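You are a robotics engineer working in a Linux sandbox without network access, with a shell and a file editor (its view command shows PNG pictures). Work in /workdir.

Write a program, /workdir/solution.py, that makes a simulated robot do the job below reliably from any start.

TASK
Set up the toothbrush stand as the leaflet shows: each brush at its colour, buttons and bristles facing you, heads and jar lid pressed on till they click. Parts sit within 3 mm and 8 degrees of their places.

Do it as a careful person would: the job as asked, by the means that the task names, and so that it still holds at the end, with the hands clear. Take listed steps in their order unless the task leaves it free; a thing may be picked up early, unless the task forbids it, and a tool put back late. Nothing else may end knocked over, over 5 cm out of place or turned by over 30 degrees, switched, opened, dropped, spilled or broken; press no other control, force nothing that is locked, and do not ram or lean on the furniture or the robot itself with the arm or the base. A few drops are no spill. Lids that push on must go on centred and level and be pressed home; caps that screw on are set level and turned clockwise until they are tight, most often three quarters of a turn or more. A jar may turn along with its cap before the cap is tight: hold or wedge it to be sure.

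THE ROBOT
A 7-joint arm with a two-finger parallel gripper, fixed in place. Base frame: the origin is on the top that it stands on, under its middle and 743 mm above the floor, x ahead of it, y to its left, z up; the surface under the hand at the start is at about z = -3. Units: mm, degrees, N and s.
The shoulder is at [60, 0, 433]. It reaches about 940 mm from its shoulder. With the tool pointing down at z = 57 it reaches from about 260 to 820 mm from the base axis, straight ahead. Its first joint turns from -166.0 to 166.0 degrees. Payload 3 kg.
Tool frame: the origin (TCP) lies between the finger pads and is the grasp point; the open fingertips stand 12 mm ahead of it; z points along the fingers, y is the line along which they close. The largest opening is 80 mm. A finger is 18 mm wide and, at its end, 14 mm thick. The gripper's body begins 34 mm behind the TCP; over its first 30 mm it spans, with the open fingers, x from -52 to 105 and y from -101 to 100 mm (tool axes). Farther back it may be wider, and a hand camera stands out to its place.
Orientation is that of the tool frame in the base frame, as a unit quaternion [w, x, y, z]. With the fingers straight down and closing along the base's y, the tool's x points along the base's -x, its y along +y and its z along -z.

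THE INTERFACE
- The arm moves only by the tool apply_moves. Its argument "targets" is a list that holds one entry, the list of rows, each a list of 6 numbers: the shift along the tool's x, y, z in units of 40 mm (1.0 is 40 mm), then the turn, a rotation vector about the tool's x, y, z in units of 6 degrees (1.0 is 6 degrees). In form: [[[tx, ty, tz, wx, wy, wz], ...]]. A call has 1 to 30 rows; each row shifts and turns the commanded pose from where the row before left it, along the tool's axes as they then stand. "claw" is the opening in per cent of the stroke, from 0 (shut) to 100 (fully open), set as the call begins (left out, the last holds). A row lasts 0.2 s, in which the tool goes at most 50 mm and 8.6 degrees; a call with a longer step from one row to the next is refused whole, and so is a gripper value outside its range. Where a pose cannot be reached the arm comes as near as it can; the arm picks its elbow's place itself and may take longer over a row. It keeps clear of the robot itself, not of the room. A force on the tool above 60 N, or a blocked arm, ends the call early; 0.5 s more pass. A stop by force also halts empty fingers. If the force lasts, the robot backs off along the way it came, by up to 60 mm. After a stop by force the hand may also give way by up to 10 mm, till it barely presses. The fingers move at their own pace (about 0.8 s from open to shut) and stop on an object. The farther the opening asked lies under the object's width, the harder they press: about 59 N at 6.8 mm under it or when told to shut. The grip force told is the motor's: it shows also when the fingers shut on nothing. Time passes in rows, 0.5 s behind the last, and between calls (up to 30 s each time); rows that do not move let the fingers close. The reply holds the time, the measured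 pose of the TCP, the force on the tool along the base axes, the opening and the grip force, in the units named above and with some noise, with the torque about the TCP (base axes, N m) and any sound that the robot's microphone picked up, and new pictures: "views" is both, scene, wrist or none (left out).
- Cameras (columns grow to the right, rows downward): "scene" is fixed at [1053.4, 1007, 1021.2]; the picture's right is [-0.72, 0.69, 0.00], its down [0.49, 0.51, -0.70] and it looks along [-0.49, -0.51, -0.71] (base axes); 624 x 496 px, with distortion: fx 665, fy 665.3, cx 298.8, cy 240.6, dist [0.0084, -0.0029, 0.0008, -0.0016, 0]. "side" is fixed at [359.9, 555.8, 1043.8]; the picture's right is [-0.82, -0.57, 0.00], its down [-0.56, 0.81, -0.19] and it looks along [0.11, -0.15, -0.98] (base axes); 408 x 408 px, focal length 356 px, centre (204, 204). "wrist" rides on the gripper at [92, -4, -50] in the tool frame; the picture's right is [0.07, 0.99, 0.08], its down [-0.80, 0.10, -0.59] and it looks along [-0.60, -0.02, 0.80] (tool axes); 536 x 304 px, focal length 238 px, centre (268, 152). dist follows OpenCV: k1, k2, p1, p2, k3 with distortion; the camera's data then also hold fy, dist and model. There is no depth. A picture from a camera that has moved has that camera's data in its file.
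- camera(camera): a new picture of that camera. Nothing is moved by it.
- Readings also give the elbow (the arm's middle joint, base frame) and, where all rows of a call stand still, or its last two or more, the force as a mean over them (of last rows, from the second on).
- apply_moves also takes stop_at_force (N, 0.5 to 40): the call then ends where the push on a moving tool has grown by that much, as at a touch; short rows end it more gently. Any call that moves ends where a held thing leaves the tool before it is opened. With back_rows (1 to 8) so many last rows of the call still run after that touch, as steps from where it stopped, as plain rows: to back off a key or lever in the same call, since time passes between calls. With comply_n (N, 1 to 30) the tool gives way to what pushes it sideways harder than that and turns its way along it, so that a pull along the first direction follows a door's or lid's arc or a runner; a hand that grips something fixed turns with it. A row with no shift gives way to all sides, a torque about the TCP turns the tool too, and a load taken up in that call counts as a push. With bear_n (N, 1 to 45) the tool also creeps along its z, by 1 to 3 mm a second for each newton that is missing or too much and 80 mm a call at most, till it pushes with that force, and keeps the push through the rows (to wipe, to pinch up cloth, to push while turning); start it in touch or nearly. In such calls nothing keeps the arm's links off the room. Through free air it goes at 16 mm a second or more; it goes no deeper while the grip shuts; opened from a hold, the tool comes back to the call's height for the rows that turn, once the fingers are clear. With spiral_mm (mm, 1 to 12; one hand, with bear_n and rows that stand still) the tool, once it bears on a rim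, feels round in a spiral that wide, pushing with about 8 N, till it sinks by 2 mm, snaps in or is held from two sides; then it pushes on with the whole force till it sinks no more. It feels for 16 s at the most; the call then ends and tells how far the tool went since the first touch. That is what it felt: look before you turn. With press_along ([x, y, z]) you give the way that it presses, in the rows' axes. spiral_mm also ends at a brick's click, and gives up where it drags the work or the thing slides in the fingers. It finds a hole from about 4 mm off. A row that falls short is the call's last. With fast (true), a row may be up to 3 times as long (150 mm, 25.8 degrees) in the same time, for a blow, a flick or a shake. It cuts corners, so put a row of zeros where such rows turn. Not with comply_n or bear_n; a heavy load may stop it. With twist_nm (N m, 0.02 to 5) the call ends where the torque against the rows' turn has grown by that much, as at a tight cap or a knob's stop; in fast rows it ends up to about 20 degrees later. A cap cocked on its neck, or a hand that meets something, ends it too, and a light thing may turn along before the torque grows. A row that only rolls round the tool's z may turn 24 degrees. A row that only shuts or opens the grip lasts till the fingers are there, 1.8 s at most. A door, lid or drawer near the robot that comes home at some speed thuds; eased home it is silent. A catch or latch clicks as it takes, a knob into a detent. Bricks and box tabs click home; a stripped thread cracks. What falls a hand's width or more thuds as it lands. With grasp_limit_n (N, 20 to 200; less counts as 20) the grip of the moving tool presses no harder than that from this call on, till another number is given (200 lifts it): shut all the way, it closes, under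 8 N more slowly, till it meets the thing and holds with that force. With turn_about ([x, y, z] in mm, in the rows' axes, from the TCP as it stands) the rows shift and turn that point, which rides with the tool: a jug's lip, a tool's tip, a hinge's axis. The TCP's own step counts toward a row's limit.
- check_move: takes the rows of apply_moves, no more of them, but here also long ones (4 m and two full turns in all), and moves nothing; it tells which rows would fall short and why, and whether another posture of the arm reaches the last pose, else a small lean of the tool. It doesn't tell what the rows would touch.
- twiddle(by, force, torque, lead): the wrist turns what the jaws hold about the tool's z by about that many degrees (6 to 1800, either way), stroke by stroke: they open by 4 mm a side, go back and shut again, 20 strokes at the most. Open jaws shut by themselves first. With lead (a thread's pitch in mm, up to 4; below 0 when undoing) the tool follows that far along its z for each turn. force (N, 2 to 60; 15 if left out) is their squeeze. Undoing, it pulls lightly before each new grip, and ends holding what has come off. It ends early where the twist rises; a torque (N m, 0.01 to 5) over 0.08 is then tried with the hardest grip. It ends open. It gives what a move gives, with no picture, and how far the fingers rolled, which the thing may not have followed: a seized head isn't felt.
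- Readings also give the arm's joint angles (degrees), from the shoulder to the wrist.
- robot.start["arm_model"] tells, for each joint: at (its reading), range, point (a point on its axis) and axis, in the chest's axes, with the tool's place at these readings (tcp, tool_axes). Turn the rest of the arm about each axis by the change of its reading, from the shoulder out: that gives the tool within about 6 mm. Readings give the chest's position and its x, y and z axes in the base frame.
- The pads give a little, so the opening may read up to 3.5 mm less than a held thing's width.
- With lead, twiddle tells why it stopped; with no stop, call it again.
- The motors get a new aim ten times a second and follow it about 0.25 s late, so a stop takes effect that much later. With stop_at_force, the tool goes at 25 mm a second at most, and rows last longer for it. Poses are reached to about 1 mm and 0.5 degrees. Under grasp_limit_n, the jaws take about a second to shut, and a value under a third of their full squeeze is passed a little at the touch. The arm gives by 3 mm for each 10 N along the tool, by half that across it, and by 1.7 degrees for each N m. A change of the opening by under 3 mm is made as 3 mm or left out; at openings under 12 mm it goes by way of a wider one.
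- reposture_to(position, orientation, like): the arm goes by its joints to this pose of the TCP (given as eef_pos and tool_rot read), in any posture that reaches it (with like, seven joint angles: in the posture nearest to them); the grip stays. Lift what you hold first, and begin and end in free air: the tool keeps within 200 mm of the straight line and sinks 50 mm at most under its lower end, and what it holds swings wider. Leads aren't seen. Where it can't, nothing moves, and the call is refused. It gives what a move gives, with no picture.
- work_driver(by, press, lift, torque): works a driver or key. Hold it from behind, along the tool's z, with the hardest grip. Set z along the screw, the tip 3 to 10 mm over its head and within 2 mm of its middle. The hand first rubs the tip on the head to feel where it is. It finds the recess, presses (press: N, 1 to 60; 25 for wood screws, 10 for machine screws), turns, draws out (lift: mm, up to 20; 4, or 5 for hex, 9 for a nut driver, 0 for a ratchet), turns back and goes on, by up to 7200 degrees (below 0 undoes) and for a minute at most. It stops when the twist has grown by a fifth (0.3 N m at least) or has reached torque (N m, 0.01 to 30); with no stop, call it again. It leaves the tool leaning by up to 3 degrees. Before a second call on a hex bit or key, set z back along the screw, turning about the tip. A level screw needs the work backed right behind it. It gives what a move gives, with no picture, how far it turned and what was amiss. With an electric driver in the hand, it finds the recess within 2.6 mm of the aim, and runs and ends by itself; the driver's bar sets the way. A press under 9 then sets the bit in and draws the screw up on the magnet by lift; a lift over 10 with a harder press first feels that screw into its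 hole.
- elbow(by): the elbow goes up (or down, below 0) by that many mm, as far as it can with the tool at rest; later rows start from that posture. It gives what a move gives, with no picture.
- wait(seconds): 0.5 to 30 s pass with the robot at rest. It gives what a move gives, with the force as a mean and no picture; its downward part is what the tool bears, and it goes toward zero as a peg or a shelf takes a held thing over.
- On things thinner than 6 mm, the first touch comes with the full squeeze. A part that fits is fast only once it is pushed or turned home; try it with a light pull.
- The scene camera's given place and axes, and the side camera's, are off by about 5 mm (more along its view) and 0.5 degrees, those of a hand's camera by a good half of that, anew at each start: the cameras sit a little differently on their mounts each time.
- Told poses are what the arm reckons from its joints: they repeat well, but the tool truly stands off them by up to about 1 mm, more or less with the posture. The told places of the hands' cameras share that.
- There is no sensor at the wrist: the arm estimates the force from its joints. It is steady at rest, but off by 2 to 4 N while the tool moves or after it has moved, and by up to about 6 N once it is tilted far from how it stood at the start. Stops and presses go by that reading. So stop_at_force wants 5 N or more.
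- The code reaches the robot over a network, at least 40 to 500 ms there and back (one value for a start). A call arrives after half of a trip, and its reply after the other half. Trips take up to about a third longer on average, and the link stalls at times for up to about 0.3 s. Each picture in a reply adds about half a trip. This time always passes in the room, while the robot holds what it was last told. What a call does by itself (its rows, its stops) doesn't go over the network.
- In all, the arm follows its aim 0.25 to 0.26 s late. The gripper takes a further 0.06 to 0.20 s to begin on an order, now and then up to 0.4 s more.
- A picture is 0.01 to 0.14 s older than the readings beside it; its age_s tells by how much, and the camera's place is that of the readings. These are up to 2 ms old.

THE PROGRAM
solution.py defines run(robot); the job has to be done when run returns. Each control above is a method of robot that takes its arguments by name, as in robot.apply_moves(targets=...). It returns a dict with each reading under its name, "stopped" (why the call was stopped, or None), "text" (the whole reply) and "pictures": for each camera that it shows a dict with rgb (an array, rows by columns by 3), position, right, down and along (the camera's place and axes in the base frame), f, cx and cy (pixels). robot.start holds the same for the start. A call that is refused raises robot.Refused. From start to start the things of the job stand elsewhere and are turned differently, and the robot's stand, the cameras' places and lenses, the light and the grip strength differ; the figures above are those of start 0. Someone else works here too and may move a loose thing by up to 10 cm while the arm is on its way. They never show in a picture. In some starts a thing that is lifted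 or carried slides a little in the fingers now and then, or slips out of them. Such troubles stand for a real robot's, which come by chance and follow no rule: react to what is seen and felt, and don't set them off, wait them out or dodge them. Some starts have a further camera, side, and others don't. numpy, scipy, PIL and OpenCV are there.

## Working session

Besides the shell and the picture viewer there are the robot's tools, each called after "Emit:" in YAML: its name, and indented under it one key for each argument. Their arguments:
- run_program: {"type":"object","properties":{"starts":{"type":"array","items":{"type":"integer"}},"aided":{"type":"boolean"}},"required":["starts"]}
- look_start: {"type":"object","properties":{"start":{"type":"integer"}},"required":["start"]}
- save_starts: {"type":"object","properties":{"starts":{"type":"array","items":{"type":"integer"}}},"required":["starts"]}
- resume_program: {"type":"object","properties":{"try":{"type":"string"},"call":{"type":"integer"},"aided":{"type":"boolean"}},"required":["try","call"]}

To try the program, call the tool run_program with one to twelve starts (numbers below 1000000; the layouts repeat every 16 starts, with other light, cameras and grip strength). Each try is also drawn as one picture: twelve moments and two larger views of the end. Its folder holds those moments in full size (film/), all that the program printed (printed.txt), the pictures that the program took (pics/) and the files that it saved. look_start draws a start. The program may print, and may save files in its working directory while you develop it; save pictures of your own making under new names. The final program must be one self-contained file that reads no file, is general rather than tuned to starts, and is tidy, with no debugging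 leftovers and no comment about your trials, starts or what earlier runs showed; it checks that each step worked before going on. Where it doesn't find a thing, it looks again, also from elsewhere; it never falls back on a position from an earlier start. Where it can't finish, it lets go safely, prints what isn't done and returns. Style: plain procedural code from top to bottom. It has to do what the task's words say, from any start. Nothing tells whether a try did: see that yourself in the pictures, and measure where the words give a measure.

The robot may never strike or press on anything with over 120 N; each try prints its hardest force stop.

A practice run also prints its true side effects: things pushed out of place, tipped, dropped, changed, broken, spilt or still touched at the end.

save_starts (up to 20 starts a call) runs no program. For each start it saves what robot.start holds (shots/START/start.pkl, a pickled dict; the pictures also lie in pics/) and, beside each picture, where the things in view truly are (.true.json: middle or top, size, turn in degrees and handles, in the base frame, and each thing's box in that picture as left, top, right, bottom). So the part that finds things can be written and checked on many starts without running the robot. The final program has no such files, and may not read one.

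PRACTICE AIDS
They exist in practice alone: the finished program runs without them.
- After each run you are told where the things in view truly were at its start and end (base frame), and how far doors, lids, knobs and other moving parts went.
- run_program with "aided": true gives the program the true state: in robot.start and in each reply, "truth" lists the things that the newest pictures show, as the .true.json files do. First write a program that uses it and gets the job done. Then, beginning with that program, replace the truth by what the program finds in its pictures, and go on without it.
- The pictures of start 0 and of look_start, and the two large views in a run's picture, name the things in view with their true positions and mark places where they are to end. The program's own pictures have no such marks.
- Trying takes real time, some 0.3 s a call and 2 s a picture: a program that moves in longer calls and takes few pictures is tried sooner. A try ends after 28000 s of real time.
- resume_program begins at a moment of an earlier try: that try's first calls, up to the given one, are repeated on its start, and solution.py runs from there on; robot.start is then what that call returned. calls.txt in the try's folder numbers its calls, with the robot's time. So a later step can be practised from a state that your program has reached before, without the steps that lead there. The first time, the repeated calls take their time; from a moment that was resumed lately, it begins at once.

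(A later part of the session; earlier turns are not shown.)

```bash
cd /workdir && wc -l src/* && cat mk.sh && cat src/10_shapes* src/20_arm*
```

```text
  278 src/10_shapes.py
  245 src/20_arm.py
  246 src/30_vision.py
  268 src/35_find.py
  293 src/40_survey.py
  214 src/45_plan.py
  252 src/50_handling.py
   73 src/60_main.py
 1869 total
#!/bin/sh
cd /workdir; cat src/[1-9]*.py $1 $2 > solution.py; python -m py_compile solution.py && wc -l solution.py
"""Sets up the family toothbrush stand in the leaflet's order.

The hand camera surveys the table and is calibrated from those pictures. Every part is found
by its colour, measured by fitting its outline, gripped in a way that clears its neighbours,
measured again in the fingers, set down by feel and checked in a last picture.
Units are mm, degrees and N. A pose is a 4 x 4 matrix.
"""
from contextlib import suppress
from itertools import combinations, product

import cv2
import numpy as np
from scipy.ndimage import maximum_filter
from scipy.optimize import least_squares, linear_sum_assignment
from scipy.spatial import KDTree
from scipy.spatial.transform import Rotation

STRAIGHTEST_ELBOW = 36.0    # the arm is not stretched beyond this angle of its middle joint
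ARM_RADIUS = 85.0           # round the forearm and the wrist
STILL_THERE = 0.32          # the trust from which a part counts as not moved,
FOUND, SURE = 0.45, 0.68    # as found anew, and from which the search for it ends
TABLE_REACH = 560.0         # parts are looked for this far round the stand
MAP_REACH, MAP_CELL = 1200.0, 4.0    # of the maps, which look down on the room round the robot
LEAST_PLAY = 8.0            # the fingers open at least this much wider than a part
TRAVEL_ROOM = 25.0          # kept free round the hand and its load on the way
CLEAR_HEIGHT = 240.0        # with the tool this far above the table, the fingers are clear of all parts
STANDING_TILT = 20.0        # a part that leans more than this counts as fallen
ANY_SIDE, FOUR_SIDES = tuple(range(0, 360, 10)), (0, 90, 180, 270)
MOST_TRIES, MOST_TROUBLES = 12, 18    # so many tries at one part, or setbacks in all, before giving up


class Trouble(Exception):
    """A step did not work."""


# ---------------------------------------------------------------- poses

def frame(position=(0, 0, 0), yaw=0.0, pitch=0.0, roll=0.0):
    pose = np.eye(4)
    pose[:3, :3] = Rotation.from_euler("ZYX", [yaw, pitch, roll], degrees=True).as_matrix()
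    pose[:3, 3] = position
    return pose


def tool_frame(position, side, lean=0.0):
    """Fingers down, the camera towards the bearing `side`; a positive lean raises the camera."""
    return frame(position, side, -lean, 180)


def carry(pose, points):
    return np.asarray(points, float) @ pose[:3, :3].T + pose[:3, 3]


def carry_all(poses, points):
    return points @ poses[:, :3, :3].transpose(0, 2, 1) + poses[:, None, :3, 3]


def inverse(pose):
    return np.linalg.inv(pose)


def shifted(pose, by):
    moved = pose.copy()
    moved[:3, 3] += by
    return moved


def raised(pose, by):
    return shifted(pose, (0, 0, by))


def turn_of(pose):
    return Rotation.from_matrix(pose[:3, :3]).as_rotvec(degrees=True)


def small_move(step):
    """The pose of a shift and a rotation vector."""
    pose = np.eye(4)
    pose[:3, :3] = Rotation.from_rotvec(step[3:6], degrees=True).as_matrix()
    pose[:3, 3] = step[:3]
    return pose


def unit(vectors):
    return vectors / (np.linalg.norm(vectors, axis=-1, keepdims=True) + 1e-12)


def wrap(angle):
    return (angle + 180) % 360 - 180


def bearing(vector):
    return np.degrees(np.arctan2(vector[..., 1], vector[..., 0]))


def heading(angles):
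    return np.column_stack([np.cos(np.radians(angles)), np.sin(np.radians(angles))])


def yaw_of(pose):
    return bearing(pose[:3, 0])


def tilt_of(pose):
    return np.degrees(np.arccos(np.clip(pose[2, 2], -1, 1)))


# ---------------------------------------------------------------- shapes

def solid(levels, x=0.0, y=0.0, hole=False, rims=(0, -1), paint="own"):
    """A stack of rounded rectangles, each (z, corner radius[, half core x, half core y]).

    `rims` are the levels that show as edges. A hole is cut from the solids listed before it.
    """
    levels = np.array([list(level) + [0] * (4 - len(level)) for level in levels], float)
    return {"levels": levels, "at": np.array([x, y], float), "hole": hole, "rims": rims, "paint": paint}


def block(z0, z1, half_x, half_y, corner=0.2, **more):
    section = (corner, half_x - corner, half_y - corner)
    return solid([(z0, *section), (z1, *section)], **more)


def rod(z0, z1, radius, **more):
    return solid([(z0, radius), (z1, radius)], **more)


# The parts at their nominal size, each standing on its origin with its front towards -y.
BRUSH_COLOURS = ("red", "yellow", "green", "blue")
CLICKING = ("head", "lid")
PLATE_TOP, RING_TOP, PIN_TOP, PIN_X, PIN_Y, RING_Y = 16.3, 26.7, 38.0, 112.0, 35.7, -31.7
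RINGS = {"cup": (-91.9, 26.0), "tube": (-24.0, 15.5), "timer": (30.8, 13.5), "jar": (91.8, 22.2)}
RAIL_TOP, HOLES_X, HOLE_Y, TAG_Y = 15.1, (-87.0, -29.0, 29.0, 87.0), 2.9, -17.9
HANDLE_TOP, SHAFT_TOP, JAR_TOP, LID_PLUG = 120.6, 137.4, 40.1, 5.4
BOARD_TOP = 9.8
SHAPES = {
    "stand": [block(0, PLATE_TOP, 134.6, 69.8, 15.7)]
    + [ring for x, radius in RINGS.values() for ring in (
        rod(PLATE_TOP, RING_TOP, radius + 2.4, x=x, y=RING_Y),
        rod(PLATE_TOP, RING_TOP, radius, x=x, y=RING_Y, hole=True))]
    + [rod(PLATE_TOP, PIN_TOP, 3.8, x=x, y=PIN_Y, paint=None) for x in (-PIN_X, PIN_X)],
    "rail": [block(0, RAIL_TOP, 122.5, 24.1, 8.1)]
    + [rod(0, RAIL_TOP, 4.4, x=x, hole=True, rims=(-1,), paint=None) for x in (-PIN_X, PIN_X)]
    + [rod(0, RAIL_TOP, 13.75, x=x, y=HOLE_Y, hole=True, rims=(-1,), paint=None) for x in HOLES_X]
    + [block(RAIL_TOP - 1, RAIL_TOP + 0.2, 13.5, 4.3, x=x, y=TAG_Y, rims=(-1,), paint=None) for x in HOLES_X],
    "handle": [solid([(0, 13.0), (40, 12.9), (80, 12.9), (95, 12.7), (110, 11.5), (HANDLE_TOP, 8.7)]),
               rod(HANDLE_TOP, SHAFT_TOP, 2.1, rims=(-1,), paint=None)],
    "head": [solid([(0, 6.2), (12, 6.3), (25, 5.7), (40, 3.5), (52, 2.8)], rims=(0,)),
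             block(51, 72.8, 5.0, 2.25, 1.5, rims=(-1,)),
             block(54, 71.2, 4.15, 4.2, 1.0, y=-6.45, paint="white")],
    "cup": [solid([(0, 24.4), (72.1, 27.85)]),
            solid([(4, 21.4), (72.1, 24.9)], hole=True, rims=(-1,), paint="inside")],
    "tube": [rod(0, 18.7, 14.5, paint=None),
             solid([(18.7, 13.6, 0), (60, 8.9, 7.4), (101, 1.35, 19.3)], rims=(-1,)),
             block(101, 107.5, 21.3, 1.1, rims=(-1,), paint="white")],
    "timer": [rod(0, 10.2, 12.45), rod(10.2, 59.3, 11.85, rims=(), paint=None), rod(59.3, 68.8, 12.45)],
    "jar": [rod(0, JAR_TOP, 21.2), rod(4, JAR_TOP, 17.6, hole=True, rims=(-1,), paint=None)],
    "lid": [rod(0, LID_PLUG, 17.5, rims=(), paint=None),
            solid([(LID_PLUG, 21.15), (13.5, 21.15), (15.1, 19.8)], rims=(0, 1, 2))],
}
COLLAR = [rod(0, 11, 18), rod(0, 11, 14, hole=True)]    # on the board, round each handle
LEAFLET_WIDTH, LEAFLET_HEIGHT = 420.0, 270.0
FINGERTIP_EDGES = (((9, 44.3, 9.9), (0, 0, 1)), ((9, 48.9, 4.5), (0, 1, 0)))    # tool frame: point, outward
ROBOT_MOUNT = [block(0, 102, 192, 203, x=-40), rod(100, 900, 48, x=-150, y=150), rod(100, 480, 95, x=50)]


def resized(shape, factor):
    return [dict(s, levels=s["levels"] * factor, at=s["at"] * factor) for s in shape]


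def finger_shapes(gap):
    """The fingers in the tool frame."""
    return [piece for side in (-1, 1) for piece in (
        block(-10, 12, 9, 7, y=side * (gap / 2 + 7)),
        block(-22, -10, 10, 9, y=side * (gap / 2 + 11)),
        block(-36, -22, 11, 12, y=side * (gap / 2 + 15)))]


def hand_shape(camera):
    """The gripper's body, the box on its back, the wrist, and the camera on its strut."""
    x, y, z = camera
    return [solid([(-165, 20, 14, 82), (-100, 20, 12, 83), (-34, 8, 13, 93)]),
            block(-98, -42, 16, 22, x=-36), rod(-300, -125, 50),
            block(z - 32, z + 14, 22, 20, 4, x=x + 5, y=y / 2), block(-115, z - 8, 35, 9, x=55)]


def section_at(piece, z):
    levels = piece["levels"]
    return [np.interp(z, levels[:, 0], levels[:, k]) for k in (1, 2, 3)]


def distance_to(shape, points):
    """Signed distance of points, given in the shape's own frame."""
    z = points[..., 2]
    nearest = np.full(z.shape, 1e3)
    for piece in shape:
        radius, half_x, half_y = section_at(piece, z)
        a = np.abs(points[..., 0] - piece["at"][0]) - half_x
        b = np.abs(points[..., 1] - piece["at"][1]) - half_y
        beside = np.hypot(np.maximum(a, 0), np.maximum(b, 0)) + np.minimum(np.maximum(a, b), 0) - radius
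        below = piece["levels"][0, 0] - z
        if piece["hole"]:
            nearest = np.maximum(nearest, -np.maximum(beside, below))
        else:
            beyond = np.maximum(below, z - piece["levels"][-1, 0])
            outside = np.hypot(np.maximum(beside, 0), np.maximum(beyond, 0))
            nearest = np.minimum(nearest, outside + np.minimum(np.maximum(beside, beyond), 0))
    return nearest


def loop_of(piece, z, spacing):
    """Points round one section of a solid, and their outward directions."""
    radius, half_x, half_y = section_at(piece, z)
    count = 4 * int(np.ceil(radius * np.pi / 2 / spacing))
    outward = [heading((np.arange(count) + 0.5) * 360 / count)]
    core = [np.sign(outward[0]) * (half_x, half_y)]
    for normal in np.array([(0, 1), (0, -1), (1, 0), (-1, 0)]):
        count = int(round(2 * (half_x if normal[1] else half_y) / spacing))
        along = (2 * np.arange(count) + 1.0) / max(count, 1) - 1
        core.append((normal + np.outer(along, normal[::-1])) * (half_x, half_y))
        outward.append(np.tile(normal, (count, 1)))
    outward = np.vstack(outward)
    points = np.vstack(core) + radius * outward + piece["at"]
    return np.insert(points, 2, z, axis=1), np.insert(outward, 2, 0, axis=1)


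def surface_of(shape, spacing):
    """Points all over a shape, with their normals and paints."""
    points, normals, paints = [], [], []
    for piece in shape:
        z0, z1 = piece["levels"][[0, -1], 0]
        for z in np.linspace(z0, z1, int((z1 - z0) / spacing) + 2):
            loop, outward = loop_of(piece, z, spacing)
            points.append(loop)
            normals.append(-outward if piece["hole"] else outward)
        for z, up in () if piece["hole"] else ((z0, -1), (z1, 1)):
            radius, *core = section_at(piece, z)
            x, y = (np.linspace(-radius - half, radius + half, int(2 * (radius + half) / spacing) + 3)[1:-1]
                    for half in core)
            face = np.stack(np.meshgrid(x + piece["at"][0], y + piece["at"][1], z), -1).reshape(-1, 3)
            points.append(face[distance_to([piece], face) < 0.01])
            normals.append(np.tile((0, 0, up), (len(points[-1]), 1)))
        paints += [piece["paint"]] * (sum(map(len, points)) - len(paints))
    points, normals = np.vstack(points), np.vstack(normals)
    bare = (np.abs(distance_to(shape, points - 0.02 * normals)) < 0.1) \
        & (distance_to(shape, points + 0.1 * normals) > 0) & (distance_to(shape, points - 0.5 * normals) < 0.3)
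    return points[bare], normals[bare], np.array(paints, object)[bare]


def outline_of(shape, eye, spacing):
    """Points on a shape's rims and on its contour as seen from `eye`, with the edges' directions."""
    points, directions = [], []
    for piece in shape:
        for rim in piece["rims"]:
            loop, outward = loop_of(piece, piece["levels"][rim, 0], spacing)
            points.append(loop)
            directions.append(np.cross((0, 0, 1), outward))
        z0, z1 = piece["levels"][[0, -1], 0]
        z = np.arange(z0 + spacing / 2, z1 - spacing / 4, spacing)
        section = np.transpose(section_at(piece, z))
        grows = (np.transpose(section_at(piece, z + 0.1)) - section) / 0.1
        outward = heading(np.arange(0, 361, 10))
        facing = outward @ (eye[:2] - piece["at"]) \
            - (section + grows * (eye[2] - z)[:, None]) @ np.insert(np.abs(outward), 0, 1, axis=1).T
        level, k = np.nonzero(facing[:, :-1] * facing[:, 1:] < 0)
        outward = heading(10 * (k + facing[level, k] / (facing[level, k] - facing[level, k + 1])))
        place, slope = (sizes[level, :1] * outward + sizes[level, 1:] * np.sign(outward) for sizes in (section, grows))
        points.append(np.column_stack([piece["at"] + place, z[level]]))
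        directions.append(np.insert(slope, 2, 1, axis=1))
    return np.vstack(points), np.vstack(directions)


def new_thing(name, shape, pose=None, kind=None, colour=None, spacing=3.5):
    """Anything in the room. Its pose is None while it is not known."""
    cloud = surface_of(shape, spacing)[0]
    low, high = cloud.min(axis=0), cloud.max(axis=0)
    return {"name": name, "kind": kind, "colour": colour, "shape": shape, "pose": pose, "cloud": cloud,
            "low": low, "high": high, "middle": np.array([0, 0, high[2] / 2]) if kind else (low + high) / 2}


# ---------------------------------------------------------------- reach and clearance

def arm_chain(job, angles):
    """For rows of joint angles: the tool's poses, and each joint's point and axis."""
    model = job["robot"].start["arm_model"]
    turn = np.tile(np.eye(3), (len(angles), 1, 1))
    shift = np.tile(np.array(job["robot"].start["chest position"], float), (len(angles), 1))
    points, axes = [], []
    for joint, (point, axis) in enumerate(zip(np.array(model["point"]), unit(np.array(model["axis"])))):
        points.append(turn @ point + shift)
        axes.append(turn @ axis)
        change = np.outer(angles[:, joint] - model["at"][joint], axis)
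        turn = turn @ Rotation.from_rotvec(change, degrees=True).as_matrix()
        shift = points[-1] - turn @ point
    tools = np.tile(np.eye(4), (len(angles), 1, 1))
    tools[:, :3, :3] = turn @ job["first_tool"][:3, :3]
    tools[:, :3, 3] = turn @ np.array(model["tcp"]) + shift
    return tools, np.stack(points, 1), np.stack(axes, 1)


def swing_and_side(tool):
    """A tool's orientation as its swing away from straight down, and the camera's bearing before it."""
    axis = np.cross((0, 0, -1), tool[:3, 2])
    swing = unit(axis) * np.arctan2(np.linalg.norm(axis), -tool[2, 2])
    return swing, bearing(Rotation.from_rotvec(-swing).apply(tool[:3, 0]))


def postures(job, tools):
    """Elbow-up joint angles for tool poses, and the degrees left to the nearest joint's end (-99: out of reach)."""
    tools = np.array(tools)
    low, high = np.array(job["robot"].start["arm_model"]["range"]).T
    angles = np.tile([0.0, 20, 0, 120, 0, 40, 0], (len(tools), 1))
    angles[:, 0] = bearing(tools[:, :3, 3] - 210 * tools[:, :3, 2] - job["shoulder"])
    middle = (low[6] + high[6]) / 2
    angles[:, 6] = middle + wrap(angles[:, 0] + 180 - [swing_and_side(t)[1] for t in tools] - middle)
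    for step in range(24):
        now, points, axes = arm_chain(job, angles)
        turn = Rotation.from_matrix(tools[:, :3, :3] @ now[:, :3, :3].transpose(0, 2, 1)).as_rotvec()
        miss = np.hstack([(tools[:, :3, 3] - now[:, :3, 3]) / 300, turn])
        effect = np.concatenate([np.cross(axes, now[:, None, :3, 3] - points) / 300, axes], 2)
        relax = -np.radians(angles) * (0, 0, 0.5, 0, 0.25, 0, 0) * (step < 18)
        wanted = miss - np.einsum("nj,njk->nk", relax, effect)
        gram = effect.transpose(0, 2, 1) @ effect + 0.002 * np.eye(6)
        change = np.degrees(relax + (effect @ np.linalg.solve(gram, wanted[..., None]))[..., 0])
        angles += change / np.maximum(1, np.abs(change).max(axis=1, keepdims=True) / 20)
        angles[:, 3] = np.maximum(angles[:, 3], STRAIGHTEST_ELBOW - 5)
    # Where the middle joint is folded or the last is at its end, the arm helps out a little by swinging its elbow.
    low[3], high[3] = STRAIGHTEST_ELBOW, high[3] + 5
    spare = np.minimum(angles - low, high - angles)
    spare[:, 6] = 7 + spare[:, 6] / 2
    return angles, np.where(np.linalg.norm(miss, axis=1) < 0.004, spare.min(axis=1), -99)


def obstacles(job, without=()):
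    """Points on everything that stands in the room."""
    skipped = [thing["name"] for thing in without] + [job["held"]["name"] if job["held"] else None]
    return np.vstack([carry(thing["pose"], thing["cloud"]) for name, thing in job["things"].items()
                      if thing["pose"] is not None and name not in skipped])


def room_round(shape, pose, cloud, enough=TRAVEL_ROOM):
    """The distance between a shape and the nearest point of a cloud, told up to `enough`."""
    local = (cloud - pose[:3, 3]) @ pose[:3, :3]
    least = enough
    for piece in shape:
        if not piece["hole"]:
            levels = piece["levels"]
            near = local[(local[:, 2] < levels[-1, 0] + least) & (local[:, 2] > levels[0, 0] - least)]
            half = (levels[:, 1:2] + levels[:, 2:]).max(axis=0) + max(least, 0)
            near = near[(np.abs(near[:, 0] - piece["at"][0]) < half[0]) & (np.abs(near[:, 1] - piece["at"][1]) < half[1])]
            least = distance_to([piece], near).min(initial=least)
    return least


def cells(points):
    """The rows and columns of points in the maps."""
    index = np.clip((points[..., :2] + MAP_REACH) / MAP_CELL + 0.5, 0, 2 * MAP_REACH / MAP_CELL).astype(int)
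    return index[..., 1], index[..., 0]


def disc(radius):
    return cv2.getStructuringElement(cv2.MORPH_ELLIPSE, (2 * round(radius / MAP_CELL) + 1,) * 2)


def above_floor(job, points):
    return points[..., 2] - job["floor"][cells(points)]


def arm_room(job, angles, cloud):
    """The free room round the forearm and the wrist, for rows of joint angles."""
    points = arm_chain(job, angles)[1]
    spine = points[:, None, 3] + np.linspace(0, 1, 7)[:, None] * (points[:, None, 4] - points[:, None, 3])
    distance = KDTree(cloud).query(spine, distance_upper_bound=150)[0]
    return np.minimum(distance, above_floor(job, spine)).min(axis=1) - ARM_RADIUS


# ---------------------------------------------------------------- moving

def note(job, reply):
    """Keeps the newest readings."""
    w, x, y, z = reply["tool_rot"]
    job["tool"] = frame(reply["eef_pos"])
    job["tool"][:3, :3] = Rotation.from_quat([x, y, z, w]).as_matrix()
    job["reply"] = reply
    job["gap"] = reply["finger_gap"]
    job["clicks"] += any(sound in reply["text"].partition("heard")[2] for sound in ("click", "snap"))
    if job["held"]:
        job["held"]["pose"] = job["tool"] @ job["grip"]
    return reply


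def send(job, rows, **options):
    reply = note(job, job["robot"].apply_moves(targets=[np.array(rows, float).tolist()], **options))
    if job["held"] and (job["gap"] < job["least_gap"] or reply["grip_force"] < 0.6):
        part, job["held"] = job["held"], None
        part["pose"] = None
        part["last_place"] = job["busy_at"] = np.r_[job["tool"][:2, 3], job["table"] + 20]
        raise Trouble(f"the {part['name']} slipped out of the fingers")
    return reply


def stand_still(job, rows=1, **options):
    return send(job, np.zeros((rows, 6)), **options)


def follow(job, path, **options):
    """Moves the tool through poses, a row for each. Tells whether it went all the way."""
    steps = inverse(np.array([job["tool"], *path[:-1]])) @ path
    rows = [np.r_[step[:3, 3] / 40, turn_of(step) / 6] for step in steps]
    for first in range(0, len(rows), 30):
        if send(job, rows[first:first + 30], **options)["stopped"]:
            return False
    return True


def between(start, end, twist, places, shares):
    """Tool poses at some places, each turned by its share of the way from one pose to another."""
    (swing0, side), (swing1, _) = swing_and_side(start), swing_and_side(end)
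    level = Rotation.from_euler("ZX", [(side + share * twist, 180) for share in shares], degrees=True)
    poses = np.tile(np.eye(4), (len(shares), 1, 1))
    poses[:, :3, :3] = (Rotation.from_rotvec(swing0 + np.outer(shares, swing1 - swing0)) * level).as_matrix()
    poses[:, :3, 3] = places
    return poses


def rows_to_turn(start, end, twist):
    return (abs(twist) + np.degrees(np.linalg.norm(swing_and_side(end)[0] - swing_and_side(start)[0]))) / 8.3


def go_straight(job, goal, step=45.0, **options):
    """A straight move that begins and ends gently, in rows of at most `step`. Tells whether it went all the way."""
    start = job["tool"]
    shift, twist = (goal - start)[:3, 3], wrap(swing_and_side(goal)[1] - swing_and_side(start)[1])
    count = int(np.ceil(max(np.linalg.norm(shift) / step, rows_to_turn(start, goal, twist), 0.1)))
    shares = np.minimum((np.arange(count + 1) + 0.5) / count, 1)
    return follow(job, between(start, goal, twist, start[:3, 3] + np.outer(shares, shift), shares), **options)


def risk_of(job, path):
    """The length of a path, counted more where a load is high, or would fall on loose parts or out of reach."""
    lengths = np.linalg.norm(np.diff(path[:, :3, 3], axis=0, prepend=job["tool"][None, :3, 3]), axis=1) + 3
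    if not job["held"]:
        return lengths.sum()
    load = carry_all(path @ job["grip"], job["held"]["middle"][None])[:, 0]
    risk = 1 + (load[:, 2] - job["table"]) / 50 + 6 * np.maximum(1 - job["inland"][cells(load)] / 120, 0)
    x, y, _ = carry(inverse(job["things"]["stand"]["pose"]), load).T
    risk += (np.abs(x) < 180) * np.interp(y, (-90, -30, PIN_Y, PIN_Y + 20), (0, 3, 4, 7))
    for part in job["parts"]:
        if not part["placed"] and part is not job["held"] and part["pose"] is not None:
            risk += part["high"][2] / 40 * np.exp(-((load - part["pose"][:3, 3])[:, :2] ** 2).sum(axis=1) / 70 ** 2)
    return lengths @ risk


def low_path(job, goal, twist, body, skylines, bows, timing):
    """A path along a curve, just high enough for the `body` points, and slow near its ends."""
    start = job["tool"]
    t = (1 - np.cos(np.linspace(0, np.pi, 70))) / 2
    places = start[:3, 3] + np.column_stack([t, 3 * t * (1 - t) ** 2, 3 * t ** 2 * (1 - t)]) @ [(goal - start)[:3, 3], *bows]
    shares = np.interp(t, timing, (0, 1))
    points = carry_all(between(start, goal, twist, places, shares).astype(np.float32), body)
    swept = np.r_[0, np.linalg.norm(np.diff(points[:, ::40, :2], axis=0), axis=2).max(axis=1).cumsum()]
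    zone = np.digitize(np.minimum(swept, swept[-1] - swept), (30, 90))
    lift = (skylines[(zone[:, None], *cells(points))] - points[..., 2]).max(axis=1) + TRAVEL_ROOM
    places[:, 2] += (lift - np.maximum(np.abs(swept[:, None] - swept) - 20, 0)).max(axis=1, initial=0)
    places, shares = np.vstack([start[:3, 3], places, goal[:3, 3]]), np.r_[0, shares, 1]
    rows = np.linalg.norm(np.diff(places, axis=0), axis=1) / np.r_[20, np.take((12, 25, 40), zone[1:]), 20]
    rows = np.r_[0, np.maximum(rows, np.diff(shares) * rows_to_turn(start, goal, twist) + 1e-6).cumsum()]
    even = np.linspace(0, rows[-1], int(rows[-1]) + 2)[1:]
    places = np.column_stack([np.interp(even, rows, column) for column in places.T])
    return between(start, goal, twist, places, np.interp(even, rows, shares))


def route(job, goal, gap):
    """A low, clear path to a pose that turns the way that the wrist allows."""
    start, cloud, dice = job["tool"], obstacles(job), np.random.default_rng(0)
    outward = [bearing(t[:3, 3] - 210 * t[:3, 2] - job["shoulder"]) for t in (start, goal)]
    roughly = wrap(outward[1] - outward[0]) - (postures(job, [goal])[0][0, 6] - job["reply"]["joint angles"][6])
    twist = roughly + wrap(swing_and_side(goal)[1] - swing_and_side(start)[1] - roughly)
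    skyline = job["floor"].copy()
    np.maximum.at(skyline, cells(cloud), cloud[:, 2])
    skylines = np.array([cv2.dilate(skyline, disc(room)) for room in (5, 12, TRAVEL_ROOM)])
    body = [job["hand"]["cloud"]] + [surface_of(finger_shapes(opening), 9)[0] for opening in {job["gap"], gap}]
    body = np.vstack(body + [carry(job["grip"], job["held"]["cloud"][::5])] if job["held"] else body, dtype=np.float32)
    for arch in (0, 60, 120, 200, 300):
        timings = ((0, 1), (0, 0.5), (0.5, 1), (0.25, 0.75)) * (14 if job["held"] else 2)
        bows = dice.normal((0, 0, arch), (100, 100, 0), (len(timings), 2, 3))
        bows[:4, :, :2] = 0
        paths = [low_path(job, goal, twist, body, skylines, *way) for way in zip(bows, timings)]
        for path in sorted(paths, key=lambda path: risk_of(job, path)):
            angles, spare = postures(job, [start, *path])
            room = arm_room(job, angles, cloud)
            if spare.min() > min(0, *spare[[0, -1]] - 2) and room.min() > min(-5, *room[[0, -1]] - 5):
                return path
    raise Trouble("there is no clear way for the arm")


def raise_elbow(job):
    """Brings a swung-out elbow back on top; where that leaves the arm twisted and there is room, untwists it."""
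    robot, reply = job["robot"], job["reply"]
    if abs(reply["joint angles"][2]) > 25:
        reply = note(job, robot.elbow(by=100))
    if abs(reply["joint angles"][2]) > 55 and not job["held"]:
        (wanted,), (spare,) = postures(job, [job["tool"]])
        way, cloud = np.linspace(reply["joint angles"], wanted, 25), obstacles(job)
        tools, hand = arm_chain(job, way)[0], finger_shapes(job["gap"]) + job["hand"]["shape"]
        if spare > 7 and tools[:, 2, 3].min() > job["table"] + 130 and arm_room(job, way, cloud).min() > 10 \
                and all(room_round(hand, tool, cloud) >= TRAVEL_ROOM for tool in tools):
            with suppress(robot.Refused):
                note(job, robot.reposture_to(position=reply["eef_pos"], orientation=reply["tool_rot"], like=wanted.tolist()))


def travel(job, goal, gap=None):
    """Goes to a pose round all that is known, setting the fingers' opening on the way. Tells whether it got there."""
    options = {} if gap is None else {"claw": gap / 0.8}
    raise_elbow(job)
    for _ in range(3):
        follow(job, route(job, goal, gap or job["gap"]), **options)
        if "force" in (job["reply"]["stopped"] or ""):
            raise Trouble("the arm met something on its way")
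        miss = inverse(job["tool"]) @ goal
        if np.linalg.norm(miss[:3, 3]) < 4 and np.linalg.norm(turn_of(miss)) < 2.5:
            return True
    return False
```

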